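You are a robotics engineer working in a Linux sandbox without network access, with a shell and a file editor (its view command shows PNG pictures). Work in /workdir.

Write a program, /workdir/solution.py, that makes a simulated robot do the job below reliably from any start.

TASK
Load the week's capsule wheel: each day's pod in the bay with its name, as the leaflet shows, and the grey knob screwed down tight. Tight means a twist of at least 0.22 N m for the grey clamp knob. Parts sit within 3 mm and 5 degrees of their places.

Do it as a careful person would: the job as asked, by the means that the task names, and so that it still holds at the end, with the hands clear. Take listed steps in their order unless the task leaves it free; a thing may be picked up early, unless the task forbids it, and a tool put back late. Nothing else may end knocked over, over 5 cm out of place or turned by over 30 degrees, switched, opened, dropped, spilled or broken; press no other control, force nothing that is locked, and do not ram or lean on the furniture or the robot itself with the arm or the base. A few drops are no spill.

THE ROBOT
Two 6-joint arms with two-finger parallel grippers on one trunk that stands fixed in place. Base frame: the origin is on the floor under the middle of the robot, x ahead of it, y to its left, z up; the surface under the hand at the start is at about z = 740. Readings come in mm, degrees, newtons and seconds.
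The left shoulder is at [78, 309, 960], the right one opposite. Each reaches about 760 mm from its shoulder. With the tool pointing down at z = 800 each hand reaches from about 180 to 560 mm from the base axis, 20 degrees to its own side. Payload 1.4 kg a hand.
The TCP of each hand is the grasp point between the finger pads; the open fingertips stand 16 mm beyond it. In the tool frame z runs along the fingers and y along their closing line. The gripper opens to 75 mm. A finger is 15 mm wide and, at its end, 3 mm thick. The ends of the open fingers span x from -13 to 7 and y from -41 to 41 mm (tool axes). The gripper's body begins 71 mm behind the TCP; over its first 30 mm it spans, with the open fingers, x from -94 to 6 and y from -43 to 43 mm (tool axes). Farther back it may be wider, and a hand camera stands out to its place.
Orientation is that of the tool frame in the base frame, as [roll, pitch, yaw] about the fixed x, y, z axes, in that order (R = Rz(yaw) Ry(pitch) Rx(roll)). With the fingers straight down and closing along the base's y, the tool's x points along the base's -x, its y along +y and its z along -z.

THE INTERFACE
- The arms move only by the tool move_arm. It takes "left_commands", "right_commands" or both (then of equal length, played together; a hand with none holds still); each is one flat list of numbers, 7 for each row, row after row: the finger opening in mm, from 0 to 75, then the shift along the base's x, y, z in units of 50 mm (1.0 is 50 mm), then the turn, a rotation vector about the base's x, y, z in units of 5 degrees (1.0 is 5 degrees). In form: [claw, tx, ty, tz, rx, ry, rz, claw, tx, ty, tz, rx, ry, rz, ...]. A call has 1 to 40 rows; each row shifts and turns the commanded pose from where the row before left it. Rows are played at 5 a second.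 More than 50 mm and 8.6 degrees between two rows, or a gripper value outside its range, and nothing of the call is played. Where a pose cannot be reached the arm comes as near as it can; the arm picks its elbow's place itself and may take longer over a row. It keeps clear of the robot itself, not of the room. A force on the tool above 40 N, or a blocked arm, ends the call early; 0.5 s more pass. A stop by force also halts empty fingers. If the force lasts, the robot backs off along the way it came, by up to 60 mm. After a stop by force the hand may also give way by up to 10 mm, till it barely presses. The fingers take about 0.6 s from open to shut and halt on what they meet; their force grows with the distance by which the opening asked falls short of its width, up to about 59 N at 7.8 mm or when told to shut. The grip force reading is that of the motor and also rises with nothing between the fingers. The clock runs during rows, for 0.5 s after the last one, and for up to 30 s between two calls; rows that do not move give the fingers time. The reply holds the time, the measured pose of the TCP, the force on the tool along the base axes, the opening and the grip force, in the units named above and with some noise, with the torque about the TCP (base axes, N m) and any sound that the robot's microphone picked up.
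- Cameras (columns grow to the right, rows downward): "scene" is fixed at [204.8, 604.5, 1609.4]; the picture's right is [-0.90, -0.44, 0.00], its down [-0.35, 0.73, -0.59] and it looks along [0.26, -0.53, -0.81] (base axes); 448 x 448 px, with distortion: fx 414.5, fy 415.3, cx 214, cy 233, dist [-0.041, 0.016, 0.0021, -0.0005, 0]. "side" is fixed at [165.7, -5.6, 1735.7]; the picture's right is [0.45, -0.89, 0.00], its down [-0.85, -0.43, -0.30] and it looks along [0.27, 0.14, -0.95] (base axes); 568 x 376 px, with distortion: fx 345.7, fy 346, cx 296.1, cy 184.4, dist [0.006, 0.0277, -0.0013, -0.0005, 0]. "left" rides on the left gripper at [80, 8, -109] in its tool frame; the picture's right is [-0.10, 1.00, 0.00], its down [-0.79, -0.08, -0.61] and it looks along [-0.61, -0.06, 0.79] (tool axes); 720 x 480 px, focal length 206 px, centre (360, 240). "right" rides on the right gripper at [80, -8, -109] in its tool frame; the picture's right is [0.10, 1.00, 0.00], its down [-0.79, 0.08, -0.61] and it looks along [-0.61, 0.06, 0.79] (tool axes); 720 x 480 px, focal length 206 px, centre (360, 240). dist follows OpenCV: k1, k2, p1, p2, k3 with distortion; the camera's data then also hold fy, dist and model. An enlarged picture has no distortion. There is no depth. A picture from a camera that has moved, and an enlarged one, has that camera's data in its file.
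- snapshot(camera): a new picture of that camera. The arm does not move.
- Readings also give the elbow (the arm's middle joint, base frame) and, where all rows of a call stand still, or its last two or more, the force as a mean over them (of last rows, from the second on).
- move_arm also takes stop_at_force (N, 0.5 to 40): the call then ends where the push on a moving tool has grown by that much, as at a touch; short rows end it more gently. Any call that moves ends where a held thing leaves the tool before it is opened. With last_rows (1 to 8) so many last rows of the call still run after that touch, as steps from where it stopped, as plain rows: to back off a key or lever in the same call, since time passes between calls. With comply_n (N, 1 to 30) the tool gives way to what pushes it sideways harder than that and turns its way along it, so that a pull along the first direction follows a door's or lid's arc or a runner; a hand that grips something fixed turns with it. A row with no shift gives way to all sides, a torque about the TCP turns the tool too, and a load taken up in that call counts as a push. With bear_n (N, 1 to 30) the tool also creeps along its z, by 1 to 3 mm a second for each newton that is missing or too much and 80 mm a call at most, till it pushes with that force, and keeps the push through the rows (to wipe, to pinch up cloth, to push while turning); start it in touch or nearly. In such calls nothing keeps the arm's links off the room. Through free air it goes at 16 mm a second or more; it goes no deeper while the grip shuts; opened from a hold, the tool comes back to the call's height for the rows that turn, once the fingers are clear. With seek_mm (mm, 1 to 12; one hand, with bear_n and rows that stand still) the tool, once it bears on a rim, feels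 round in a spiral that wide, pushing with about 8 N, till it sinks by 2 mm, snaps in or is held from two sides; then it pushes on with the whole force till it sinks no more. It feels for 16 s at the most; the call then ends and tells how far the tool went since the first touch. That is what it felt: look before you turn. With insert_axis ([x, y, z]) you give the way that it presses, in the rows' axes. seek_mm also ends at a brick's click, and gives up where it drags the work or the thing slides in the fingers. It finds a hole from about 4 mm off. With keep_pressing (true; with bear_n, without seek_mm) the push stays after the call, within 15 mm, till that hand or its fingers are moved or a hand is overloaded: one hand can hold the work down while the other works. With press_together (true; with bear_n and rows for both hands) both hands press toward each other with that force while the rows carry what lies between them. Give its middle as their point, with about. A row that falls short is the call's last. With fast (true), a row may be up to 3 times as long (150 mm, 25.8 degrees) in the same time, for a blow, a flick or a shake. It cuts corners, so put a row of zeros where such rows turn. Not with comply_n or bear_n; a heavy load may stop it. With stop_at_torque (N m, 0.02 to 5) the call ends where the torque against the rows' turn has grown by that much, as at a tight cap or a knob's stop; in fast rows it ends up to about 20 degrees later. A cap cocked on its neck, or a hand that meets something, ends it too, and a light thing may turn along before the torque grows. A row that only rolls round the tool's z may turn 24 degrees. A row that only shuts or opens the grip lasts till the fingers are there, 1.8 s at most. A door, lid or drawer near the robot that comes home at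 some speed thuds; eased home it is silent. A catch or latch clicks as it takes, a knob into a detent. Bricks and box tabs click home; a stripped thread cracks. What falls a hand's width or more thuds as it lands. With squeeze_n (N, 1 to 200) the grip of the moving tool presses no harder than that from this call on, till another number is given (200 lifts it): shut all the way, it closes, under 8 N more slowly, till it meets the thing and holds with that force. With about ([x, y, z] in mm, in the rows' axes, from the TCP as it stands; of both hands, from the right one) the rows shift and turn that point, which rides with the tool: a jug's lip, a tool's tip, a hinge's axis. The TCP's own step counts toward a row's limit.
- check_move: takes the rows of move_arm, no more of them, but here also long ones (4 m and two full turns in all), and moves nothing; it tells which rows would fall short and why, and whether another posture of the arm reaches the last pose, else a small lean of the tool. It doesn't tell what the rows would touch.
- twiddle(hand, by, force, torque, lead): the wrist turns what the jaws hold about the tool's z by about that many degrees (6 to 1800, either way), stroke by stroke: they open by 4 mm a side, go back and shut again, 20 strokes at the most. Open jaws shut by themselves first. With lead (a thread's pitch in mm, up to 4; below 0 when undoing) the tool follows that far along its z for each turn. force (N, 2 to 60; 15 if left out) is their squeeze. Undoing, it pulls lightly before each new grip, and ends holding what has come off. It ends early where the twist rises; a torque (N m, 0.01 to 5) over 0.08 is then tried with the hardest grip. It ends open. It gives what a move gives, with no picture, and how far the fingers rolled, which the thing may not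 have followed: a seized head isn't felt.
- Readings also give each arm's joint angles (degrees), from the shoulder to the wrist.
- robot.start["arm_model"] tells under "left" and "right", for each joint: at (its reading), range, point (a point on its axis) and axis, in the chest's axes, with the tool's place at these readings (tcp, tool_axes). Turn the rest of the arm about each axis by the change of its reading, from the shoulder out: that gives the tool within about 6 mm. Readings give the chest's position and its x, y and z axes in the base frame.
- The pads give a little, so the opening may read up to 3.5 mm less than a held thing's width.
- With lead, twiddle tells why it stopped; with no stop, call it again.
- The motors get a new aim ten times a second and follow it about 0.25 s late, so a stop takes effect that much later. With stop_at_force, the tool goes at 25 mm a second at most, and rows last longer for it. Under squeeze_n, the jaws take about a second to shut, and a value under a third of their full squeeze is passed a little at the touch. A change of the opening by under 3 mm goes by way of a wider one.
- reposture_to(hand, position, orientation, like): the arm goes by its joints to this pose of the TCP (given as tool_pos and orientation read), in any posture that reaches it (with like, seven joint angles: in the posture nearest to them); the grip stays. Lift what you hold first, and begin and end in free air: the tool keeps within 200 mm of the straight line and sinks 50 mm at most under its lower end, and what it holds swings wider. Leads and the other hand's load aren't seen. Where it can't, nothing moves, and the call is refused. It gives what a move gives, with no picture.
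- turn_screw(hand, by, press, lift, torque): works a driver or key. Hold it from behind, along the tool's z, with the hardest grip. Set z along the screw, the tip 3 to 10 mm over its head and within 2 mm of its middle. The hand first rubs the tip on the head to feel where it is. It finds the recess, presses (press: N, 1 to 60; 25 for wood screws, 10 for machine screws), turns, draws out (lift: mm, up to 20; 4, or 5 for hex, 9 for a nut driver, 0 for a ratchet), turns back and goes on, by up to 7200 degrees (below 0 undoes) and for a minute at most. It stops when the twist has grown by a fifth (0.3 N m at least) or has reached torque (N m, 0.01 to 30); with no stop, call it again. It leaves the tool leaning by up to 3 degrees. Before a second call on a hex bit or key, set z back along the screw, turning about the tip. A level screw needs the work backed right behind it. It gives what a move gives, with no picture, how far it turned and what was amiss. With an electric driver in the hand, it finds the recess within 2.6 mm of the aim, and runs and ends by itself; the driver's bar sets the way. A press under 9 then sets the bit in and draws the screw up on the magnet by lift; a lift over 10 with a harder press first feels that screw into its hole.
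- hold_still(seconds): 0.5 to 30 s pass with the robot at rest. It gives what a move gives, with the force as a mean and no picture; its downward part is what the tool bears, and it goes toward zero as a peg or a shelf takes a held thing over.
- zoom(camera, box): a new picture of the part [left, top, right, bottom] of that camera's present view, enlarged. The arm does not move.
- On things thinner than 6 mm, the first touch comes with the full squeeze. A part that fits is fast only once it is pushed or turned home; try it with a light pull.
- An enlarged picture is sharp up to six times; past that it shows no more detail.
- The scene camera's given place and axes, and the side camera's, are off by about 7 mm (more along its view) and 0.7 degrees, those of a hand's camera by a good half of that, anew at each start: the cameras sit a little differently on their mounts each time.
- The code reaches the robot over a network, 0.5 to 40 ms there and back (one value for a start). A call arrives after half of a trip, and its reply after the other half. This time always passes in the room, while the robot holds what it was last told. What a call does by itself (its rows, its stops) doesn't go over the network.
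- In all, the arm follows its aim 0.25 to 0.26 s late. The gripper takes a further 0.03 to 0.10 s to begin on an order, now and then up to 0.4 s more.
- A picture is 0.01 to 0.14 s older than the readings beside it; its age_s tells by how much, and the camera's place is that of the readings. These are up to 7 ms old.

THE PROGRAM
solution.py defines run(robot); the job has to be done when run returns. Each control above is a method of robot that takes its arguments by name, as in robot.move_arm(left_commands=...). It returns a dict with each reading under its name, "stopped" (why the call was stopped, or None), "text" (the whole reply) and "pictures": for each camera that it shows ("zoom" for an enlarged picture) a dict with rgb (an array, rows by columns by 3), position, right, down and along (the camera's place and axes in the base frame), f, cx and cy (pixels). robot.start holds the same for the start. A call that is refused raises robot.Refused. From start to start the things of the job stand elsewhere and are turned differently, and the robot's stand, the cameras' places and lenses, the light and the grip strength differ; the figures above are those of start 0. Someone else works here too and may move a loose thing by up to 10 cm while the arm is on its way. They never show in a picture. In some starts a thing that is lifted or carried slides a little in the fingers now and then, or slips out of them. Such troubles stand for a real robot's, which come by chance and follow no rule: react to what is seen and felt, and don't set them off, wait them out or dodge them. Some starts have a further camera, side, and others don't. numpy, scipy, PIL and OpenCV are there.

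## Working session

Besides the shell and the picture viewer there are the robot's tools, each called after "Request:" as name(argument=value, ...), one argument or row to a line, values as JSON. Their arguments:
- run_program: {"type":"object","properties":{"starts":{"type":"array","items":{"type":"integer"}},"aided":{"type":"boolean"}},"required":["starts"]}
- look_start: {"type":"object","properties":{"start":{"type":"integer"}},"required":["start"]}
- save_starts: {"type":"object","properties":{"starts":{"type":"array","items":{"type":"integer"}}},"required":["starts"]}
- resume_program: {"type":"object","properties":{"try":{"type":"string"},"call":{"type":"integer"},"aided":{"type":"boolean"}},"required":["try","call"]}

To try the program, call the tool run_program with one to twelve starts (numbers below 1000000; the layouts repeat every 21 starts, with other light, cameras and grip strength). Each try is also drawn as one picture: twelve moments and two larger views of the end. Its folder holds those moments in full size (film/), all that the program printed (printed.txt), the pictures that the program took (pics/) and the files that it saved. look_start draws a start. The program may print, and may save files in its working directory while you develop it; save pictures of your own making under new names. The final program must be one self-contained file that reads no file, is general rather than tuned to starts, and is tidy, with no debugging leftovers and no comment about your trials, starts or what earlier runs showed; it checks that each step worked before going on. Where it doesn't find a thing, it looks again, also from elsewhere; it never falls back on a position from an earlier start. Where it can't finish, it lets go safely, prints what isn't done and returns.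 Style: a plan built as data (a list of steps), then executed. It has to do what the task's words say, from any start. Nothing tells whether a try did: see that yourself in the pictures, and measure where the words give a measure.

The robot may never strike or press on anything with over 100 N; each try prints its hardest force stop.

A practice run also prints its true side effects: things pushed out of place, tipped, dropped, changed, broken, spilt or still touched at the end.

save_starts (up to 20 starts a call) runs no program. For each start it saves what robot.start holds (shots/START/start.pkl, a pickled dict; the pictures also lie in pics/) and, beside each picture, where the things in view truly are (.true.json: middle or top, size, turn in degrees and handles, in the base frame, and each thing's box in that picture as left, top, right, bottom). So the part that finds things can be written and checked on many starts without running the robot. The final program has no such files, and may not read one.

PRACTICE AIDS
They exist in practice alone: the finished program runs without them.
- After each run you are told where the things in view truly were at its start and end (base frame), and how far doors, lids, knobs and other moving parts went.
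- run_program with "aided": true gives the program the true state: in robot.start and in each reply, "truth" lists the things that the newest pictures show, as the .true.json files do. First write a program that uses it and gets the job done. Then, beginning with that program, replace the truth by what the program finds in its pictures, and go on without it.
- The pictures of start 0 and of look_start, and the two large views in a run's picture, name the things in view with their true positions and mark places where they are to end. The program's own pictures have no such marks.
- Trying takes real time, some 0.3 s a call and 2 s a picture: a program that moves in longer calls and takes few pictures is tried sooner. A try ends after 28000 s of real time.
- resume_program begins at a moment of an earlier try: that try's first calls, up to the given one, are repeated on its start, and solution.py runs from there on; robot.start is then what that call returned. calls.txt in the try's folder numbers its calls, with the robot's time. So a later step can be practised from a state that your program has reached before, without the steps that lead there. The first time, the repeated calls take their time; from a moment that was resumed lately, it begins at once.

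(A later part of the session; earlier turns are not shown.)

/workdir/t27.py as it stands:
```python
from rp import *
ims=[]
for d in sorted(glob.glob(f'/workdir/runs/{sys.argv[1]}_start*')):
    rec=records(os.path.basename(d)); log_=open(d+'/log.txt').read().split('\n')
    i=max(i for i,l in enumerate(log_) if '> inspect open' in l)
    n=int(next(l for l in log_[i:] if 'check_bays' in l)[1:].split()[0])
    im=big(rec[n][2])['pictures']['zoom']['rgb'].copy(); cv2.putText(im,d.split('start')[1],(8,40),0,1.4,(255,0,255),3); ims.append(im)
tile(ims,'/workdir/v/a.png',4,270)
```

```bash
cd /workdir; cat src/l_steps.py src/m_run.py
```

```text
# ---------------------------------------------------------------- the steps of the job

FIRM_TWIST = 0.42  # N m: the 0.22 asked for, plus what the joints' friction may add to the reading
PRESS = 11.0  # N, down on the knob: it keeps the wheel from sliding and from turning along
SWING_OPENING = 54.0


class Job(Worker):
    def __init__(self, robot):
        super().__init__(robot)
        self.calibrated, self.inspected, self.twist = [], set(), 0.0

    def calibrate(self):
        """Let each arm find the wheel and see it from several postures."""
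        for arm in self.arms:
            if arm in self.calibrated:
                continue
            self.make_way(arm)
            for lookout in self.LOOKOUTS:
                self.withdraw(arm, lookout, self.middle)
                if not arm.knows_mount:
                    arm.find_fingers(arm.snapshot())
                if self.scene.find_wheel(arm) is not None:
                    break
            else:
                raise Setback("the wheel is nowhere to be seen")
            self.middle = inv(arm.stance)[1, 3]
            for roll, distance in ((0, 200), (60, 160), (-60, 130)):
                if self.overlook(arm, roll, distance):
                    self.scene.see_wheel(arm)
            self.calibrated.append(arm)

    def fetch(self, part):
        """Get the part into a grip in which it can go to its goal, standing it down to change
        grips. Returns that goal, or None if the part turns out to be there already."""
        for _ in range(10):
            if part.placed:
                return None
            transfer = self.plan(part) or self.plan_clearing(part)
            if not self.pick(transfer):
                continue
            onward = self.plan(transfer.part, home=transfer.part is part)
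            if onward is None:
                raise Setback(f"there is no way to put the {transfer.part.name} down")
            if onward.final:
                return onward.target
            self.stand(onward.target)
            self.survey(part)
        raise Setback(f"the {part.name} could not be brought to the wheel")

    def plan_clearing(self, part):
        """A transfer that takes a close neighbour out of the way."""
        for other in self.scene.parts:
            if other is not part and not other.placed and other.pose is not None \
                    and norm(other.pose[:3, 3] - part.pose[:3, 3]) < 120:
                transfer = self.plan(other, home=False)
                if transfer:
                    return transfer
        raise Setback(f"there is no way to take hold of the {part.name}")

    def seat(self, pod):
        self.inspected.clear()
        if pod.pose is pod.goal:
            self.review([pod])
        if pod.placed:
            return
        if self.scene.knob.placed:
            raise Setback("the knob is in the way")
        self.survey(pod)
        goal = self.fetch(pod)
        if goal is None:
            return
        arm = self.scene.held.arm
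        self.fit_in(goal, WALL_TOP - BAY_FLOOR, within=1.2)
        self.release(PLACE_ROOM)
        pod.settle(goal)
        self.lookouts = collections.deque(self.LOOKOUTS)
        view = self.scene.see_wheel(arm)
        if view:
            self.scene.check_bays(arm, view, [pod for pod in self.scene.pods if pod.placed])

    def review(self, pods):
        """Look at these pods' bays from close by, and from other sides while one is not seen seated.
        Returns whether all of them came into view."""
        unseen = set(pods)
        for arm, roll in itertools.product(sorted(self.arms, key=lambda arm: norm(arm.pose[:2, 3])), (0, 60, -60)):
            doubtful = [pod for pod in pods if pod in unseen or not pod.placed]
            if doubtful and (view := self.overlook(arm, roll, 120) and self.scene.see_wheel(arm)):
                unseen -= set(self.scene.check_bays(arm, view, doubtful))
        return not unseen

    def inspect(self, state):
        """See that every pod is down in its bay."""
        if not self.review(self.scene.pods):
            raise Setback("not every pod could be seen")
        self.inspected.add(state)

    def mount(self):
        knob, pods = self.scene.knob, self.scene.pods
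        self.survey(knob)
        self.review([pod for pod in pods if not pod.placed])
        if not all(pod.placed for pod in pods):
            raise Setback("a pod has come out of its bay")
        goal = self.fetch(knob)
        if goal is None:
            return
        held, arm = self.scene.held, self.scene.held.arm
        self.fit_in(shifted(goal, -Knob.LEAD_IN * UP), Knob.LEAD_IN, within=0.8)
        self.stroke(arm, held.grip, heading_of(goal), heading_of(goal) - FIRST_TURN, held.place[2, 3] - 7)
        self.release(PICK_ROOM)
        knob.settle(knob.pose)

    def stroke(self, arm, grip, start, end, height, press=0.0, **options):
        """Swing a hand that is round the knob's hub about the stud, from one heading to another."""
        headings = np.linspace(start, end, int(abs(end - start) / 8) + 2)
        return arm.follow([arm.joints_for(T @ grip, press) for T in pose(height * UP, turn(2, headings))], 20, **options)

    def swing_range(self, arm, grip):
        """The first and the last heading of the longest swing about the stud in this grip. A slanted
        hand on a nearly straight arm would push the wheel about, so it is given more room."""
        headings = arm.heading_to(0 * UP) + np.arange(-130, 131, 5)
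        tools = pose(POD_TOP * UP, turn(2, headings)) @ grip
        room = np.minimum(arm.room(tools), arm.room(shifted(tools, 10 * UP)))
        free = clearance(tools, gripper_cloud(SWING_OPENING, arm.mount), self.scene.obstacles(self.scene.knob))
        fine = (room > 16 + (180 - tilt_of(grip)) / 2) & (free > 3)
        runs = headings[np.flatnonzero(np.diff(np.r_[False, fine, False])).reshape(-1, 2) - (0, 1)]
        first, last = max(runs, key=np.ptp, default=(0, 0))
        return (first + last) / 2 + min(last - first, 150) * np.array([0.5, -0.5])

    def best_swing(self):
        """The arm and the grip that swing far about the stud with little slant."""
        options = []
        for arm, slant in itertools.product(self.arms, range(-45, 46, 5)):
            grip = pointing((Knob.TOP - 3) * UP, 0, slant) @ pose(-PAD)
            span = np.ptp(self.swing_range(arm, grip))
            if span >= 50:
                options.append((span - 3 * abs(slant), arm, grip))
        if not options:
            raise Setback("neither hand can swing about the stud")
        return max(options, key=lambda option: option[0])[1:]

    def tighten(self):
        """Run the knob down stroke by stroke, with a new grip each time, till it is tight."""
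        seeing = self.look_from(self.lookouts[0])
        arm, grip = self.best_swing()
        if arm not in seeing:
            raise Setback("the wheel is not where it was")
        start, end = self.swing_range(arm, grip)
        at_start = lambda height: pose(height * UP, turn(2, start))
        self.make_way(arm)
        arm.claw = SWING_OPENING
        self.travel(arm, at_start(self.scene.knob.pose[2, 3] + 30) @ grip)
        careful, twist = False, 0.0
        for _ in range(int(4000 / (start - end))):
            height = self.knob_height(arm)
            if norm(gap(arm.pose, at_start(height) @ grip)[:3]) > 4:
                arm.approach(at_start(height) @ grip, 20 * UP)
            arm.stop_check(arm.set_claw(0))
            if abs(arm.width - 2 * Knob.HUB) > 4:
                raise Setback("the fingers did not close on the knob")
            taken = inv(at_start(height)) @ arm.pose
            arm.stop_check(self.stroke(arm, taken, start, start, height, PRESS))
            if careful or height < POD_TOP + 0.8:
                careful, twist = False, self.careful_stroke(arm, taken, start, end, height)
            else:
                careful = bool(self.stroke(arm, taken, start, end, height, PRESS, stop_at_torque=0.3))
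            arm.relax()
            arm.set_claw(SWING_OPENING)
            if twist >= FIRM_TWIST:
                if height > POD_TOP + 2:
                    raise Setback("the knob binds before it is down on the pods")
                self.twist = twist
                arm.glide(shifted(arm.pose, HOVER * UP), 10)
                return
            start, end = self.swing_range(arm, grip)
            if start - end < 40:
                raise Setback("the wheel has crept out of easy reach")
            reached = end + heading_of(arm.pose @ inv(pose(rotation=turn(2, end)) @ grip))
            arm.stop_check(self.stroke(arm, grip, reached, start, height + 1))
        raise Setback("the knob does not come tight")

    def knob_height(self, arm):
        """See that the knob is on the stud, and how high."""
        knob, stance = self.scene.knob, arm.stance
        arm.doubt_wheel()
        self.need_wheel(arm)
        slid = stance @ inv(arm.stance)
        self.scene.board = inv(slid) @ self.scene.board
        for other in self.arms:
            if other is not arm:
                other.rebase(slid)
        knob.placed = False
        self.relocate(arm, knob)
        if not knob.is_home(knob.pose, arm.camera):
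            raise Setback("the knob is not on the stud")
        knob.settle(knob.pose)
        return knob.pose[2, 3]

    def careful_stroke(self, arm, grip, start, end, height):
        """Turn in short steps while pressing the wheel onto the board; returns the twist reached."""
        headings, twists = np.arange(start, end - 1, -5), [0.0]
        for here, there in zip(headings, headings[1:]):
            arm.stop_check(self.stroke(arm, grip, here, there, height, PRESS))
            twists.append(arm.reading("moment")[2])
            if min(twists[-2:]) > 1.25 * FIRM_TWIST or min(twists[-4:]) > FIRM_TWIST:
                return min(twists[-2:])
        return 0.0

    def clear(self):
        for arm in sorted(self.arms, key=lambda arm: norm(arm.pose[:2, 3])):
            self.withdraw(arm, self.PARKING)


# ---------------------------------------------------------------- the plan

Step = collections.namedtuple("Step", "name action done")
ATTEMPTS = 7  # for each step


def make_plan(job):
    scene = job.scene
    return [
        Step("find the wheel", job.calibrate, lambda: len(job.calibrated) == len(job.arms)),
        *(Step(f"put the {pod.name} in its bay", functools.partial(job.seat, pod), lambda pod=pod: pod.placed)
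          for pod in scene.pods),
        Step("check the pods", functools.partial(job.inspect, "open"), lambda: "open" in job.inspected),
        Step("set the knob on the stud", job.mount, lambda: scene.knob.placed),
        Step("screw the knob down tight", job.tighten, lambda: job.twist >= FIRM_TWIST),
        Step("check the clamped pods", functools.partial(job.inspect, "clamped"), lambda: "clamped" in job.inspected),
    ]


def run(robot):
    """Always works on the first step that is not done, so that one which came undone is done again."""
    job = Job(robot)
    plan, attempts = make_plan(job), collections.Counter()
    while (step := next((step for step in plan if not step.done()), None)) and attempts[step.name] < ATTEMPTS:
        attempts[step.name] += 1
        try:
            step.action()
        except (Setback, robot.Refused) as trouble:
            print(f"Setback in '{step.name}': {trouble}")
            job.recover()
    with contextlib.suppress(Setback):
        job.clear()
    undone = [step.name for step in plan if not step.done()]
    print("Not done: " + "; ".join(undone) if undone else "The wheel is loaded and the knob is tight.")
```

```bash
cd /workdir; cat src/k_job.py
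```

```text
# ---------------------------------------------------------------- handling the parts

DOWN = np.diag([-1.0, 1.0, -1.0])


def pointing(position, heading, slant, roll=0.0):
    """The tool slanted from straight down toward the heading; unrolled, its camera is underneath."""
    return pose(position, turn(2, heading) @ turn(1, -slant) @ DOWN @ turn(2, roll))


class Worker:
    """Moves the two arms about the scene: to look, to pick, and to put down."""

    LOOKOUTS = ((310, 200, 1040, 27), (330, 340, 1030, 20), (370, 170, 1000, 20), (260, 260, 1010, 12))
    PARKING = (280, 450, 1020, 20)  # each: ahead, to the arm's own side, height and slant

    def __init__(self, robot):
        self.arms, self.scene = [Arm(robot, side) for side in ("left", "right")], Scene()
        self.middle = 0.0  # how far to the left the work lies
        self.lookouts = collections.deque(self.LOOKOUTS)

    def travel(self, arm, T):
        """Swing the hand over to T, raised as far as needed to pass everything."""
        held = self.scene.held if self.scene.held and self.scene.held.arm is arm else None
        cloud = gripper_cloud(max(arm.width, arm.claw), arm.mount)
        if held:
            cloud = np.r_[cloud, apply(inv(held.grip), held.part.cloud)]
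        obstacles = self.scene.obstacles(held and held.part)
        start, goal = arm.joints, arm.joints_for(T)

        def raised(lift):
            return np.clip(np.array([start, goal]) + (0, -lift, 0, lift, 0, 0), *arm.linkage.limits.T)

        def cost(lift):
            over = np.linspace(*raised(lift), 16)
            path = np.r_[np.linspace(start, over[0], 3), over, np.linspace(over[-1], goal, 3)]
            free = clearance(np.array([arm.truly(q, arm.errors) for q in path]), cloud, obstacles)
            return (np.maximum(25 - free, 0) ** 2).sum() + 10 * lift

        lift = min((0, 2, 4, 7, 11, 16, 22), key=cost)
        arm.stop_check(arm.follow([*raised(lift), goal], 30 if held else 38, still=2))
        arm.trim()

    def withdraw(self, arm, post, middle=0.0):
        ahead, aside, height, slant = post
        T = arm.stance @ pointing((ahead, middle + (aside if arm.side == "left" else -aside), height), 0, slant)
        if norm(gap(arm.pose, T)) > 50 and arm.room(T) > 0:
            self.travel(arm, T)

    def make_way(self, arm):
        for other in self.arms:
            if other is not arm:
                self.withdraw(other, self.PARKING)

    def look_from(self, lookout):
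        """Take both hands to a lookout; returns the arms that see the wheel from there."""
        for arm in sorted(self.arms, key=lambda arm: norm(arm.pose[:2, 3])):
            arm.claw = NARROW
            self.withdraw(arm, lookout, self.middle)
        return [arm for arm in self.arms if self.get_bearings(arm)]

    def nearest_first(self, spot):
        return sorted(self.arms, key=lambda arm: norm(apply(arm.stance, arm.linkage.base) - spot))

    def overlook(self, arm, roll, distance, spot=20 * UP):
        """Point the hand at a spot, by default the wheel, as steeply as the arm allows; False if it can't."""
        for slant in range(20, 60, 5):
            T = pointing(spot, arm.heading_to(spot), slant, roll) @ pose(-distance * UP)
            if arm.room(T) > 6:
                self.make_way(arm)
                self.travel(arm, T)
                return True
        return False

    def survey(self, wanted):
        """Find the wheel and all loose parts anew. While the wanted one is seen poorly or not
        at all, look from closer and from elsewhere."""
        scene = self.scene
        for part in scene.parts:
            part.certainty = 0.0
        for lookout in self.lookouts:
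            scene.search(self.look_from(lookout), [part for part in scene.parts if not part.placed])
            for arm in self.nearest_first(wanted.pose[:3, 3]) if wanted.certainty else ():
                if wanted.certainty < 1 and not wanted.placed and self.overlook(arm, 0, 130, wanted.pose[:3, 3]):
                    scene.search([arm], [wanted])
            if wanted.certainty > 0.85 or wanted.placed:
                return
        if not wanted.certainty:
            raise Setback(f"the {wanted.name} is nowhere to be seen")

    def get_bearings(self, arm):
        view = self.scene.see_wheel(arm)
        if view:
            if not self.scene.knob.placed:
                self.scene.check_bays(arm, view, [pod for pod in self.scene.pods if pod.placed])
            return True
        moved = self.scene.find_wheel(arm)
        if moved is not None and arm is self.arms[0]:
            self.scene.board = inv(moved) @ self.scene.board
        return moved is not None

    # Picking and putting down

    def plan(self, part, home=True):
        return Planner(self.arms, self.scene, part, self.scene.held).next_transfer(home)

    def pick(self, transfer):
        """Take hold of a part and lift it; returns False if it no longer lies as was planned."""
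        arm, part = transfer.arm, transfer.part
        self.make_way(arm)
        arm.claw = opening_for(transfer.width, PICK_ROOM)
        tool = transfer.tool_for(part.pose)
        least_room = np.clip(arm.room(tool) - 2, -2, 3)
        self.travel(arm, shifted(tool, HOVER * way_in(tool)))
        self.scene.see_wheel(arm)
        if self.relocate(arm, part) > 15 or arm.room(transfer.tool_for(part.pose)) < least_room:
            return False
        part.bad_picks.append(transfer)
        correction = np.zeros(6)
        for attempt in range(5):
            tool = transfer.tool_for(part.pose)
            arm.approach(nudged(tool, correction), 25 * way_in(tool))
            correction += 0.7 * np.clip(gap(arm.pose, tool), -4, 4)
            self.recheck(arm, part)
            miss = gap(transfer.grip, inv(part.pose) @ arm.pose)
            if norm(miss[:3]) < 3.5 + 0.7 * attempt and norm(miss[3:]) < 5:
                break
        else:
            raise Setback(f"the fingers did not get round the {part.name}")
        arm.stop_check(arm.set_claw(0))
        if abs(arm.width - transfer.width + 0.5) > 4:
            raise Setback(f"the fingers did not close on the {part.name}")
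        self.scene.held = transfer
        transfer.grip = inv(part.pose) @ arm.pose
        arm.stop_check(arm.glide(shifted(arm.pose, HOVER * UP)))
        self.see_held()
        part.bad_picks.pop()
        return True

    def relocate(self, arm, part):
        """Measure a part from close by; returns how far it is from where it was thought to be."""
        seen = self.scene.measure(arm, part, part.pose[:3, 3], part.pose)
        T = seen and (seen.pose if seen.pose[:3, 2] @ part.pose[:3, 2] > 0 else seen.pose @ FLIP)
        if seen is None or (norm(gap(part.pose, T)) > 25 and (seen.share < 0.85 or seen.count < 70)):
            raise Setback(f"the {part.name} is not where it was")
        change, part.pose = norm(gap(part.pose, T)), T
        return change

    def recheck(self, arm, part):
        """With the fingers round a part the camera may be level with it, and then misjudges its
        distance and its tilt; those are taken in only a little."""
        before = part.pose
        self.relocate(arm, part)
        change, sight = gap(before, part.pose), unit((before - arm.camera)[:3, 3])
        change[:3] += (2 * np.tanh(change[:3] @ sight / 4) - change[:3] @ sight) * sight
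        part.pose = nudged(before, change * (1, 1, 1, 0.2, 0.2, 0.7))

    def see_held(self):
        """Measure how the part sits in the fingers."""
        held = self.scene.held
        T = self.scene.measure_held() if held.arm.width > 15 else None
        if T is None:
            raise Setback(f"the {held.part.name} has slipped")
        held.part.pose, held.grip = T, inv(T) @ held.arm.pose

    def release(self, room):
        """Open the fingers, and take them up and away."""
        held, arm = self.scene.held, self.scene.held.arm
        held.part.pose, self.scene.held = held.place, None
        arm.set_claw(opening_for(held.width, room))
        arm.stop_check(arm.glide(shifted(arm.pose, HOVER * way_in(arm.pose)), 10))

    def stand(self, target):
        held, arm = self.scene.held, self.scene.held.arm
        self.travel(arm, shifted(held.tool_for(target), 30 * UP))
        self.scene.see_wheel(arm)
        self.see_held()
        arm.stop_check(arm.glide(shifted(held.tool_for(target), -2 * UP), 6))
        self.release(PICK_ROOM)
        held.part.bad_picks.clear()

    def need_wheel(self, arm):
        if not self.scene.see_wheel(arm, least=55):
            raise Setback("the wheel is not where it was")

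    def line_up(self, target, rise, within):
        """Lower the held part to the target again and again, till it arrives close enough to it."""
        held, arm, correction = self.scene.held, self.scene.held.arm, np.zeros(6)
        for attempt in range(8):
            tool = held.tool_for(target)
            arm.approach(nudged(tool, correction), rise * UP)
            correction += 0.7 * gap(arm.pose, tool)
            self.need_wheel(arm)
            miss = gap(held.place, target)
            if norm(miss[:2]) < within * (1 + attempt / 12) and norm(miss[3:]) < 2.5:
                return
        raise Setback(f"the {held.part.name} could not be lined up")

    def fit_in(self, target, depth, within):
        """Carry the held part over its place, which is that deep, and sink it in. The distance from the
        camera is the least certain, and a part that touches skids away from the camera, so the aim
        is a little short, and varies from try to try."""
        held, arm = self.scene.held, self.scene.held.arm
        held.part.bad_fits.append(held)
        height = lambda: held.place[2, 3] - target[2, 3]
        self.travel(arm, shifted(held.tool_for(target), (depth + 30) * UP))
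        for bias in (-0.5, -1.3, 0, 1, -2):
            self.need_wheel(arm)
            self.see_held()
            sight = unit((held.place - arm.camera)[:3, 3] * (1, 1, 0))
            self.line_up(shifted(target, (depth + 4) * UP + bias * within * sight), 26, within)
            for aim, expected in ((depth - 5.5, depth - 1), (-5, 3.5)):
                arm.stop_check(arm.shift((aim - height()) * UP, 4))
                self.scene.see_wheel(arm)
                if height() > expected:
                    break
            else:
                return
            arm.stop_check(arm.shift((depth + 33 - height()) * UP))
        raise Setback(f"the {held.part.name} does not go in")

    def recover(self):
        """Put down what is held, on a free spot if possible, and get the hands clear."""
        held = self.scene.held
        self.lookouts.rotate(-1)
        if held and held.arm.width > 15:
            with contextlib.suppress(Setback):
                held.arm.glide(shifted(held.arm.pose, max(75 - held.place[2, 3], 0) * UP))
                aside = self.plan(held.part, home=False)
                if aside:
                    self.stand(aside.target)
        if self.scene.held:
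            if held.arm.width > 15:
                held.arm.glide(shifted(held.arm.pose, -max(held.place[2, 3] - 10, 0) * UP), 6, stop_at_force=15)
            held.part.pose, self.scene.held = None, None
        for arm in self.arms:
            if arm.claw == 0:
                arm.set_claw(opening_for(arm.width, PLACE_ROOM + 2))
            if arm.pose[2, 3] < 95:
                arm.glide(shifted(arm.pose, HOVER * way_in(arm.pose)), 10)
```

```bash
cd /workdir; sed -n 520,825p runs/033_start1003/log.txt | cut -c1-220 | grep -vE "^\s*$" | tail -230
```

```text
[442 527s]    learn left fit0.98/86 [ 0.1  0.  -0.8  0.   0.  -0. ]
[442 527s]    held at [ 0.1 -0.1  4.5  0.1  0.1 -0. ] F [ 1.7 -2.6  7.6]
[444 529s]    learn left fit0.93/101 [-4.1  2.1  0.9 -0.1 -0.  -0.1]
[445 529s]    measure_held fit0.83/101 [ 1.9 -0.   4.2  0.   0.3  0. ] w28.9
[447 533s]    approach miss [-0.9 -0.6 -1.   0.   0.4 -0.1]
[448 533s]    learn left fit0.97/104 [ 0.  -0.4 -0.4  0.1  0.1 -0. ]
[448 533s]    held at [-2.2 -0.1 10.2  0.   0.4 -0. ] F [ 0.4 -0.2  1.2]
[450 537s]    approach miss [-0.6  1.1 -1.3 -0.   0.3  0.1]
[451 537s]    learn left fit0.95/102 [ 0.1 -0.1 -0.  -0.   0.   0. ]
[451 537s]    held at [-1.   1.7 10.3 -0.   0.   0. ] F [ 3.2 -3.   0.7]
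[453 540s]    approach miss [-1.6  0.5  0.7  0.2  0.6 -0.3]
[454 540s]    learn left fit0.95/102 [ 0.   0.2 -0.1 -0.   0.1  0. ]
[454 540s]    held at [-2.2 -0.2 12.9  0.2  0.3 -0. ] F [-0.6  0.3  0.9]
[456 544s]    approach miss [-0.8  0.7  0.8  0.2  0.5 -0. ]
[457 544s]    learn left fit0.94/100 [-0.1 -0.   0.1  0.1  0.   0. ]
[457 544s]    held at [-0.5  0.3 11.5 -0.   0.   0. ] F [-0.5  0.   0.8]
[459 546s]    learn left fit0.94/94 [-0.4 -0.4 -0.2  0.   0.  -0. ]
[459 546s]    held at [ 0.3 -0.2  1.6 -0.3 -0.4 -0. ] F [-0.2 -0.1  0.4]
[461 547s]    learn left fit0.96/96 [ 0.1  0.2 -0.3 -0.1 -0.  -0. ]
[461 547s]    held at [ 0.4 -0.1  0.1 -0.3 -0.5 -0. ] F [ 0.4 -1.3  2.9]
[462 550s]    stroke 0>-60 h42.1 M [ -3. -23.  18.] F [ 2.2 -2.5  1.2] w28.9 
[462 550s] > release 9.00
[464 553s] > tighten
[464 553s] saved
[465 556s]    trim [ 1.  -1.1  1.6 -0.2  0.3  0.1]
[465 556s]    travel left [-177.4  205.1  287.9] h179.9 t152.0 -> None 
[466 560s]    trim [ 2.1  0.7  0.1 -0.  -0.1 -0.1]
[466 560s]    travel right [-190.9 -197.7  289.4] h-179.9 t152.3 -> None 
[467 560s]    learn left fit1.00/148 [ 0.9  1.9 -0.3  0.1  0.1 -0.4]
[468 560s]    learn right fit1.00/147 [-3.5  1.4 -0.6 -0.1  0.1 -0.6]
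[468 560s]    best_swing -> [left,[-3.7  0.  26.7] h180.0 t175.0] 
[469 564s]    trim [-0.3  0.   0.4  0.1  0.4 -0.1]
[469 564s]    travel right [-213.1 -564.2  270.4] h-179.5 t159.4 -> None 
[470 567s]    trim [-0.3 -1.1  0.3  0.1 -0.2  0.1]
[470 567s]    travel left [ -2.3  -2.9 105.9] h-129.2 t175.0 -> None 
[471 567s]    learn left fit0.98/128 [ 0.3 -1.1  0.   0.   0.1 -0.5]
[472 567s]    measure left cla -> [ 0.1 -0.1 48.8] h-59.5 t0.2 fit0.96/151 [ 0.1 -0.1 -0.3 -0.2 -0.   0. ] 
[472 567s]    knob_height left -> 48.85 
[474 570s]    approach miss [-0.6  0.7  1.8 -0.1  0.   0.1]
[476 573s]    stroke 51>51 h48.8 M [ -1. -31.   8.] F [ 4.8 -1.8 12.6] w30.9 
[477 582s]    stroke 51>-99 h48.8 M [ 6. 25. 10.] F [ 3.2 -1.6 11.5] w30.9 
[480 590s]    stroke -99>51 h49.8 M [ 1. -2. -6.] F [ 4.8 -1.1 -0.8] w53.9 
[481 590s]    learn left fit0.98/122 [ 0.9  2.1  0.4  0.1 -0.   0.2]
[482 590s]    measure left cla -> [ 0.   0.  48.5] h-59.5 t0.3 fit0.94/136 [ 0.   0.  -0.3 -0.3  0.1 -0. ] 
[482 590s]    knob_height left -> 48.53 
[484 593s]    stroke 51>51 h48.5 M [-25. -33.   0.] F [-0.8 -0.9 13.6] w29.8 
[485 602s]    stroke 51>-99 h48.5 M [-9. 15.  4.] F [ 1.8 -1.9 11.6] w29.9 
[488 610s]    stroke -98>51 h49.5 M [-1.  0. -3.] F [ 1.2 -1.3 -0.3] w54.1 
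[489 610s]    learn left fit0.97/121 [-0.5  1.  -0.1  0.1  0.  -0.2]
[490 610s]    measure left cla -> [ 0.  -0.  47.9] h-59.5 t0.3 fit0.93/136 [ 0.  -0.  -0.6 -0.3  0.  -0. ] 
[490 610s]    knob_height left -> 47.89 
[492 613s]    stroke 51>51 h47.9 M [ -5. -27.  -3.] F [-2.4  1.4 10.7] w29.2 
[493 622s]    stroke 51>-99 h47.9 M [-9.  3. 10.] F [ 1.9 -0.5 10.3] w28.5 
[496 630s]    stroke -98>51 h48.9 M [ 0.  2. -6.] F [ 3.1 -2.1  0.4] w53.7 
[497 630s]    learn left fit0.99/124 [ 0.4 -0.1  0.3  0.   0.   0.3]
[498 630s]    measure left cla -> [ 0.  -0.  47.4] h-59.5 t0.2 fit0.89/131 [ 0.  -0.  -0.5 -0.2 -0.   0. ] 
[498 630s]    knob_height left -> 47.39 
[500 634s]    stroke 51>51 h47.4 M [ -3. -36.   1.] F [ 2.8 -1.9 11.9] w30.5 
[501 642s]    stroke 51>-99 h47.4 M [ -3. -19.   7.] F [ 0.2  0.  10.6] w30.6 
[504 650s]    stroke -98>51 h48.4 M [-5.  0. -1.] F [ 4.5 -1.9 -0.2] w53.7 
[505 650s]    learn left fit0.98/121 [-0.   0.9  0.2  0.1  0.   0.2]
[506 650s]    measure left cla -> [ 0.  0. 47.] h-59.5 t0.3 fit0.90/133 [ 0.   0.  -0.4 -0.3  0.1  0. ] 
[506 650s]    knob_height left -> 46.96 
[508 653s]    stroke 51>51 h47.0 M [ -7. -18.  -2.] F [ 1.1 -1.3 10.7] w30.5 
[509 661s]    stroke 51>-99 h47.0 M [ 1. 33. 11.] F [ 3.  -1.4 10.4] w30.5 
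[512 669s]    stroke -99>51 h48.0 M [-3.  2. -2.] F [ 3.3 -1.1  0.1] w53.5 
[513 669s]    learn left fit0.98/120 [-0.  -0.2 -0.1  0.  -0.   0.1]
[514 669s]    measure left cla -> [ 0.   0.1 46.2] h-59.5 t0.2 fit0.89/132 [ 0.   0.1 -0.7 -0.2 -0.1 -0. ] 
[514 669s]    knob_height left -> 46.21 
[516 673s]    approach miss [-1.7 -0.9  4.7  0.1  0.  -0. ]
[518 676s]    stroke 51>51 h46.2 M [17. 28. -2.] F [ 1.4 -1.8 11.7] w28.4 
[519 684s]    stroke 51>-99 h46.2 M [-14.   7.   7.] F [ 2.1 -0.3 10.5] w28.4 
[522 692s]    stroke -99>51 h47.2 M [-11.  -1.  -5.] F [ 3.5 -2.2 -0.1] w53.7 
[523 692s]    learn left fit1.00/125 [-1.4 -0.3  0.1  0.1  0.1  0.5]
[524 692s]    measure left cla -> [ 0. -0. 46.] h-59.5 t0.2 fit0.93/138 [ 0.  -0.  -0.2 -0.2  0.1 -0. ] 
[524 692s]    knob_height left -> 45.96 
[526 696s]    approach miss [-0.4 -0.5  5.4  0.   0.1 -0.1]
[528 699s]    stroke 51>51 h46.0 M [7. 0. 7.] F [ 1.4 -2.1 13.4] w30.7 
[529 708s]    stroke 51>-99 h46.0 M [-14. -21.   7.] F [ 2.5 -0.4 10.3] w30.7 
[532 716s]    stroke -99>50 h47.0 M [-2. -3. -2.] F [-0.1  0.  -0.9] w54.6 
[533 716s]    learn left fit1.00/122 [ 0.1 -0.4 -0.2 -0.1  0.1  0.1]
[534 716s]    measure left cla -> [ 0.   0.1 45.2] h-59.5 t0.4 fit0.93/137 [ 0.   0.1 -0.8 -0.4  0.  -0. ] 
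[534 716s]    knob_height left -> 45.19 
[536 720s]    approach miss [-0.4 -0.6  6.1  0.1  0.1 -0.1]
[538 722s]    stroke 50>50 h45.2 M [ 7. 14. -2.] F [-1.2  0.8  9.8] w30.4 
[539 732s]    stroke 50>-100 h45.2 M [-15. -26.   6.] F [ 1.7 -1.8  9. ] w30.4 
[542 740s]    stroke -99>50 h46.2 M [-3.  1. -3.] F [ 2.3 -1.4 -0.1] w53.8 
[543 740s]    learn left fit0.99/123 [-3.5  0.9  0.   0.  -0.1 -0.2]
[544 740s]    measure left cla -> [-0.2  0.2 44.9] h-59.5 t0.4 fit0.94/139 [-0.2  0.2 -0.3 -0.3 -0.2  0. ] 
[544 740s]    knob_height left -> 44.87 
[546 744s]    approach miss [ 0.3 -1.   6.4  0.2  0.1 -0.1]
[548 747s]    stroke 50>50 h44.9 M [0. 5. 3.] F [ 2.7 -1.4 10.4] w28.8 
[549 755s]    stroke 50>-100 h44.9 M [ 5. 15.  7.] F [ 2.3 -1.3 10. ] w28.8 
[552 763s]    stroke -100>50 h45.9 M [-1. -4. -2.] F [ 2.1 -1.4 -1. ] w53.5 
[553 763s]    learn left fit0.99/124 [-0.8  0.   0.2  0.  -0.1  0.1]
[554 763s]    measure left cla -> [-0.1  0.1 44.3] h-59.5 t0.4 fit0.94/139 [-0.1  0.1 -0.6 -0.4 -0.1  0. ] 
[554 763s]    knob_height left -> 44.29 
[556 767s]    approach miss [-0.5 -0.3  6.6  0.3  0.1 -0.2]
[558 770s]    stroke 50>50 h44.3 M [ 5.  3. -1.] F [ 2.3 -1.1 10.8] w30.4 
[559 778s]    stroke 50>-100 h44.3 M [ -6. -40.   4.] F [ 0.5 -0.5  8.2] w30.3 
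[562 786s]    stroke -100>50 h45.3 M [-9. -1. -9.] F [-2.3  1.2 -0.6] w54.3 
[563 786s]    learn left fit1.00/125 [-0.7  0.3 -0.   0.2  0.   0. ]
[564 786s]    measure left cla -> [-0.   0.  43.8] h-59.5 t0.2 fit0.95/142 [-0.   0.  -0.5 -0.2 -0.1  0. ] 
[564 786s]    knob_height left -> 43.78 
[566 790s]    approach miss [-1.3 -0.4  8.6  0.3  0.1 -0.2]
[568 793s]    stroke 50>50 h43.8 M [-9. -2. -6.] F [-0.9  0.9 10.3] w30.6 
[569 801s]    stroke 50>-100 h43.8 M [ 7. 21. 11.] F [ 3.6 -1.1  8.5] w30.6 
[572 809s]    stroke -100>50 h44.8 M [-4.  1. -4.] F [ 2.6 -1.  -0.5] w54.7 
[573 809s]    learn left fit0.98/121 [ 0.2  0.2  0.1 -0.  -0.  -0.1]
[574 809s]    measure left cla -> [-0.1  0.1 43.3] h-59.5 t0.4 fit0.95/141 [-0.1  0.1 -0.5 -0.4 -0.1  0. ] 
[574 809s]    knob_height left -> 43.29 
[576 813s]    approach miss [ 0.1  0.1  7.8  0.2  0.1 -0. ]
[578 816s]    stroke 50>50 h43.3 M [15. 17. -8.] F [ 0.3 -0.9  8.9] w28.3 
[579 826s]    stroke 50>-100 h43.3 M [ 8. 36. 14.] F [ 5.1 -2.1  8.6] w28.5 
[582 834s]    stroke -100>50 h44.3 M [-11. -12.   1.] F [-11.3   3.6  -1.7] w53.5 
[583 834s]    learn left fit0.99/124 [-2.   1.2 -0.3  0.1  0.2  0.1]
[584 834s]    measure left cla -> [-0.1  0.  42.7] h-59.5 t0.3 fit0.94/142 [-0.1  0.  -0.6 -0.3 -0.  -0. ] 
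[584 834s]    knob_height left -> 42.67 
[586 838s]    approach miss [-0.9 -0.3  8.   0.3  0.1 -0.3]
[588 840s]    stroke 50>50 h42.7 M [-15. -26.   2.] F [ 0.9 -1.  10.4] w30.2 
[589 842s]    stroke 50>45 h42.7 M [-42. -75.   6.] F [-5.1  2.3  8.3] w30.2 
[590 842s]    stroke 45>40 h42.7 M [7. 1. 2.] F [-4.5  1.   8.7] w30.2 
[591 843s]    stroke 40>35 h42.7 M [27. 44.  1.] F [ 1.2 -0.8  9.9] w30.2 
[592 844s]    stroke 35>30 h42.7 M [-21. -18.   3.] F [ 1.3 -0.3  9.2] w30.2 
[593 845s]    stroke 30>25 h42.7 M [17. 16.  8.] F [-1.5  1.   9.3] w30.2 
[594 846s]    stroke 25>20 h42.7 M [ -5. -26.   5.] F [-10.8   5.    7.9] w30.2 
[595 847s]    stroke 20>15 h42.7 M [36. 25.  5.] F [ 1.6 -1.9  9.3] w30.2 
[596 848s]    stroke 15>10 h42.7 M [-25. -38.   8.] F [-9.   4.6  8.1] w30.2 
[597 849s]    stroke 10>5 h42.7 M [21. 14.  4.] F [ 0.1 -0.6  8.6] w30.3 
[598 850s]    stroke 5>0 h42.7 M [19. 18.  3.] F [ 2.8 -1.6 11. ] w30.3 
[599 851s]    stroke 0>-5 h42.7 M [-6. -9.  8.] F [-2.7  1.1  9.4] w30.3 
[600 852s]    stroke -5>-10 h42.7 M [13. 12. 10.] F [-1.9  1.4  9.1] w30.3 
[601 853s]    stroke -10>-15 h42.7 M [-4. -8. 10.] F [-1.9  2.   9.6] w30.3 
[602 854s]    stroke -15>-20 h42.7 M [14.  2.  7.] F [ 0.1 -0.7  9.7] w30.3 
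[603 855s]    stroke -20>-25 h42.7 M [ -5. -13.  11.] F [-4.6  2.2  9.2] w30.3 
[604 856s]    stroke -25>-30 h42.7 M [  6. -15.   7.] F [-0.7  0.  10.6] w30.3 
[605 857s]    stroke -30>-35 h42.7 M [13. -8.  8.] F [-1.5  0.9  8.5] w30.3 
[606 858s]    stroke -35>-40 h42.7 M [ 13. -12.   6.] F [-1.2  0.7  9.6] w30.3 
[607 859s]    stroke -40>-45 h42.7 M [ -3. -17.   7.] F [-0.2  0.   9.3] w30.3 
[608 860s]    stroke -45>-50 h42.7 M [ 9. -7.  8.] F [ 1.7 -0.4  8.4] w30.3 
[609 860s]    stroke -50>-55 h42.7 M [-12.   6.  12.] F [-3.4  2.2  9.3] w30.3 
[610 862s]    stroke -55>-60 h42.7 M [  3. -19.  16.] F [-7.9  2.9  7.6] w30.3 
[611 862s]    stroke -60>-65 h42.7 M [ 16. -20.  13.] F [ 1.8 -0.5  7.4] w30.3 
[612 863s]    stroke -65>-70 h42.7 M [  3. -17.  15.] F [ 4.5 -1.8 10.4] w30.3 
[613 864s]    stroke -70>-75 h42.7 M [-4. -3.  9.] F [ 2.  -2.1  8.8] w30.3 
[614 865s]    stroke -75>-80 h42.7 M [11. 18. 15.] F [ 8.6 -4.7  8.3] w30.3 
[615 866s]    stroke -80>-85 h42.7 M [ 2. 29. 11.] F [ 3.4 -1.6  9.1] w30.2 
[616 867s]    stroke -85>-90 h42.7 M [ -2. -28.   7.] F [ 3.2 -1.9  9.1] w30.2 
[617 868s]    stroke -90>-95 h42.7 M [ 9. 42. 11.] F [ 3.8 -2.6  9. ] w30.2 
[618 869s]    stroke -95>-100 h42.7 M [ 4. 23.  8.] F [ 4.6 -2.3  9. ] w30.2 
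[618 869s]    careful_stroke left [-4.8 -0.6 34.5] h179.8 t175.1 50.37 -> 0.00 
[621 877s]    stroke -100>50 h43.7 M [-4.  1. -3.] F [ 2.5 -1.7 -0.9] w54.5 
[622 877s]    learn left fit1.00/125 [ 0.7 -1.1  0.5  0.  -0.2 -0. ]
[623 877s]    measure left cla -> [-0.1  0.1 42.2] h-59.5 t0.4 fit0.92/136 [-0.1  0.1 -0.4 -0.3 -0.2  0. ] 
[623 877s]    knob_height left -> 42.25 
[625 881s]    approach miss [-0.5  0.1  8.9  0.2 -0.1 -0.1]
[627 884s]    stroke 50>50 h42.2 M [-32. -34. -11.] F [-2.   2.9  8.4] w30.7 
[628 885s]    stroke 50>45 h42.2 M [ -7. -17.   8.] F [ 0.6 -0.5  8.5] w30.7 
[629 886s]    stroke 45>40 h42.2 M [19. 26.  7.] F [-1.9  1.   8. ] w30.7 
[630 887s]    stroke 40>35 h42.2 M [-9.  1.  3.] F [-3.2  0.8  7.6] w30.7 
[631 888s]    stroke 35>30 h42.2 M [29. 20.  5.] F [-2.1  0.5  9.5] w30.7 
[632 889s]    stroke 30>25 h42.2 M [ 8. 19.  9.] F [-2.2  0.2  7.3] w30.7 
[633 890s]    stroke 25>20 h42.2 M [-14.  -9.   8.] F [-2.8 -0.3  8.6] w30.7 
[634 891s]    stroke 20>15 h42.2 M [13. 10.  7.] F [-1.7  0.4  8.6] w30.7 
[635 892s]    stroke 15>10 h42.2 M [ -6. -12.   8.] F [-2.2  1.8  9. ] w30.7 
[636 893s]    stroke 10>5 h42.2 M [27. 10.  8.] F [-2.4  0.7  8.9] w30.7 
[637 894s]    stroke 5>0 h42.2 M [8. 1. 9.] F [-1.8  0.   8.9] w30.7 
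[638 895s]    stroke 0>-5 h42.2 M [31.  3.  9.] F [ 0.4 -0.8  9.8] w30.7 
[639 896s]    stroke -5>-10 h42.2 M [21.  4.  7.] F [ 1.9 -1.8 10.1] w30.7 
[640 897s]    stroke -10>-15 h42.2 M [19.  5.  9.] F [ 1.7 -1.9 10.3] w30.7 
[641 898s]    stroke -15>-20 h42.2 M [22.  6.  7.] F [ 4.9 -3.2  9.4] w30.7 
[642 899s]    stroke -20>-25 h42.2 M [ 12. -10.  13.] F [-5.2  1.7  8.8] w30.7 
[643 900s]    stroke -25>-30 h42.2 M [12.  3.  6.] F [ 3.9 -2.2 10.3] w30.7 
[644 900s]    stroke -30>-35 h42.2 M [ 3. -6.  8.] F [-3.3  1.5  8.1] w30.7 
[645 902s]    stroke -35>-40 h42.2 M [ 37. -13.  15.] F [ 8.7 -5.5 10.5] w30.7 
[646 903s]    stroke -40>-45 h42.2 M [ 17. -17.  12.] F [ 4.1 -3.2  9.8] w30.7 
[647 904s]    stroke -45>-50 h42.2 M [  5. -13.   9.] F [ 2.5 -2.   8.7] w30.7 
[648 904s]    stroke -50>-55 h42.2 M [  3. -17.  12.] F [-6.5  2.   7.8] w30.7 
[649 906s]    stroke -55>-60 h42.2 M [-2. 16. 12.] F [-1.2  0.6  8. ] w30.7 
[650 906s]    stroke -60>-65 h42.2 M [ -2. -28.   7.] F [ 1.8 -1.3  9.3] w30.7 
[651 907s]    stroke -65>-70 h42.2 M [-5. 16. 10.] F [-4.1  2.3  8. ] w30.5 
[652 908s]    stroke -70>-75 h42.2 M [ 9. 21.  8.] F [ 3.4 -2.2  8.9] w30.5 
[653 909s]    stroke -75>-80 h42.2 M [-13. -66.   0.] F [ 0.2 -0.7  7.8] w30.5 
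[654 910s]    stroke -80>-85 h42.2 M [ -4. -66.   5.] F [ 0.6 -1.3  9. ] w30.5 
[655 911s]    stroke -85>-90 h42.2 M [ 0.  4. 10.] F [ 4.2 -2.2 10. ] w30.5 
[656 912s]    stroke -90>-95 h42.2 M [ 14. -12.  15.] F [ 9.2 -4.6  7.9] w30.5 
[657 913s]    stroke -95>-100 h42.2 M [-16. -36.  10.] F [ 0.8 -0.2  8.3] w30.5 
[657 913s]    careful_stroke left [-4.3  0.5 34.8] h180.0 t174.8 50.33 -> 0.00 
[660 921s]    stroke -99>50 h43.2 M [-3.  1. -3.] F [ 2.7 -1.5 -1.8] w54.7 
[661 921s]    learn left fit0.99/124 [-2.5 -0.1  0.   0.  -0.  -0.1]
[662 921s]    measure left cla -> [-0.2  0.1 41.7] h-59.5 t0.4 fit0.94/140 [-0.2  0.1 -0.5 -0.3 -0.2  0. ] 
[662 921s]    knob_height left -> 41.74 
[664 926s]    approach miss [-0.1 -0.5 10.2  0.4  0.1 -0.1]
[666 928s]    stroke 50>50 h41.7 M [-24. -28.   6.] F [ 1.1 -1.5  8.8] w28.6 
[667 929s]    stroke 50>45 h41.7 M [21. 25.  9.] F [-1.7  0.1  9.6] w28.6 
[668 930s]    stroke 45>40 h41.7 M [23.  9. 13.] F [-0.9 -0.6  9. ] w28.6 
[669 931s]    stroke 40>35 h41.7 M [19. -3. 27.] F [-4.5  1.1  6.9] w28.6 
[670 932s]    stroke 35>30 h41.7 M [ 4. 18. 24.] F [-5.   1.6  7.8] w28.6 
[671 933s]    stroke 30>25 h41.7 M [27. 21. 32.] F [ 2.8 -1.4 10.4] w28.6 
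[672 934s]    stroke 25>20 h41.7 M [24. 23. 44.] F [ 4.3 -2.2 10. ] w28.6 
[673 935s]    stroke 20>15 h41.7 M [31. 14. 56.] F [-0.1 -0.1  8.8] w28.6 
[674 936s]    stroke 15>10 h41.7 M [ 11. -13.  68.] F [-0.1 -0.8  7.8] w28.6 
[674 936s]    careful_stroke left [-4.3  0.2 35.6] h179.8 t174.9 50.26 -> 0.56 
[677 940s] > inspect clamped
[677 940s] > overlook left 0 120
[678 943s]    trim [-1.1 -0.6  8.1  0.   0.1 -0. ]
[678 943s]    travel left [-37.3  17.2 132.8] h155.2 t160.0 -> None 
[679 943s]    learn left fit1.00/122 [-2.2 -1.4  0.1 -0.1  0.1 -0.5]
[679 943s]    check_bays left  [Mon,Tue,Wed,Thu,Fri,Sat,Sun] -> [Tue,Wed,Sat,Sun] 
[679 943s] > overlook left 60 120
[680 946s]    trim [-0.8  0.4  6.9 -0.1 -0.2 -0.2]
[680 946s]    travel left [-37.3  17.1 132.8] h93.9 t160.0 -> None 
[681 946s]    learn left fit0.91/128 [-0.6  0.5 -0.1 -0.  -0.  -0.1]
[681 946s]    check_bays left  [Mon,Thu,Fri] -> [Mon,Thu] 
[681 946s] > overlook left -60 120
[682 951s]    trim [-1.7  1.5  1.9  0.5  0.1  0.1]
[682 951s]    travel left [-37.3  17.  132.8] h-143.0 t160.0 -> None 
[683 951s]    learn left fit0.99/138 [ 0.8  0.9 -0.2 -0.2 -0.   0.1]
[683 951s]    check_bays left  [Fri] -> [] 
[683 951s] > overlook right 0 120
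[684 955s]    trim [-0.7 -0.5  4.2 -0.2  0.2 -0.1]
[684 955s]    travel left [-198.4  340.3  268.5] h-180.0 t158.9 -> None 
[685 960s]    trim [-2.3 -1.9  1.8  0.3 -0.4  0.1]
[685 960s]    travel right [-36.4 -35.3 128.8] h-135.9 t155.0 -> None 
[686 960s]    learn right fit0.99/138 [-2.4  1.4 -0.7  0.   0.1  0.2]
[686 960s]    check_bays right  [Fri] -> [Fri] 
[686 960s]    review [Mon,Tue,Wed,Thu,Fri,Sat,Sun] -> True 
[687 965s]    trim [0.5 0.4 0.2 0.4 0.1 0.3]
[687 965s]    travel right [-209.1 -565.8  270.3] h179.9 t159.3 -> None 
[687 965s] cpu 50
```

```bash
cd /workdir; grep -nE -B8 -A6 "SETBACK" runs/033_start1001/log.txt | cut -c1-200 | head -80; python t27.py 033
```

```text
275-[204 226s]    next_transfer True -> <left Thu w40 slant0 room39 [-165.   90.    2.] h150.0 t0.0> 
276-[204 226s] > pick <left Thu w40 slant0 room39 [-165.   90.    2.] h150.0 t0.0>
277-[205 230s]    trim [-0.6 -0.5 -2.5  0.3  0.5  0.2]
278-[205 230s]    travel right [-206.7 -462.   267.9] h-179.9 t159.5 -> None 
279-[206 233s]    trim [ 1.8 -0.5  1.  -0.2 -0.5  0.1]
280-[206 233s]    travel left [-43.5 190.4  69.7] h150.6 t179.8 -> None 
281-[207 233s]    learn left fit0.97/141 [ 0.8  1.   0.1  0.  -0.   0.2]
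282-[208 233s]    measure left Thu -> None fit0.23/25
283:[208 233s] SETBACK in pick the Thursday pod is not where it was
284-[208 233s] > recover
285-[209 235s] > seat Thu
286-[209 235s] saved
287-[209 235s] > survey Thu
288-[210 238s]    trim [ 2.7 -1.   0.8  0.3 -0.6  0.3]
289-[210 238s]    travel left [-184.9  348.7  281.6] h179.6 t159.6 -> None 
--
383-[284 310s]    search [left,right] [Fri,Sat,Sun,cla] -> None 
384-[284 310s]    next_transfer True -> <right Fri w40 slant25 room31 FINAL> 
385-[284 310s] > pick <right Fri w40 slant25 room31 FINAL>
386-[285 314s]    trim [ 1.4  0.6  0.9 -0.1  0.1  0. ]
387-[285 314s]    travel left [-234.6  438.7  270.7] h179.5 t159.7 -> None 
388-[286 318s]    trim [ 4.5  0.6  8.   0.3 -1.5 -0.1]
389-[286 318s]    travel right [ 132.2 -135.1   69. ] h-176.5 t154.0 -> None 
390-[288 318s]    measure right Fri -> [ 202.6 -129.6   -3.7] h152.3 t4.7 fit0.65/76 [  61.6    4.3  -17.8   -4.7    3.4 -121.3] 
391:[288 318s] SETBACK in pick the Friday pod is not where it was
392-[288 318s] > recover
393-[289 321s] > seat Fri
394-[289 321s] saved
395-[289 321s] > survey Fri
396-[290 324s]    trim [-1.3 -1.  -0.1 -0.   0.4  0.2]
397-[290 324s]    travel right [-157.8 -331.1  278.9] h-179.9 t159.3 -> None 
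```

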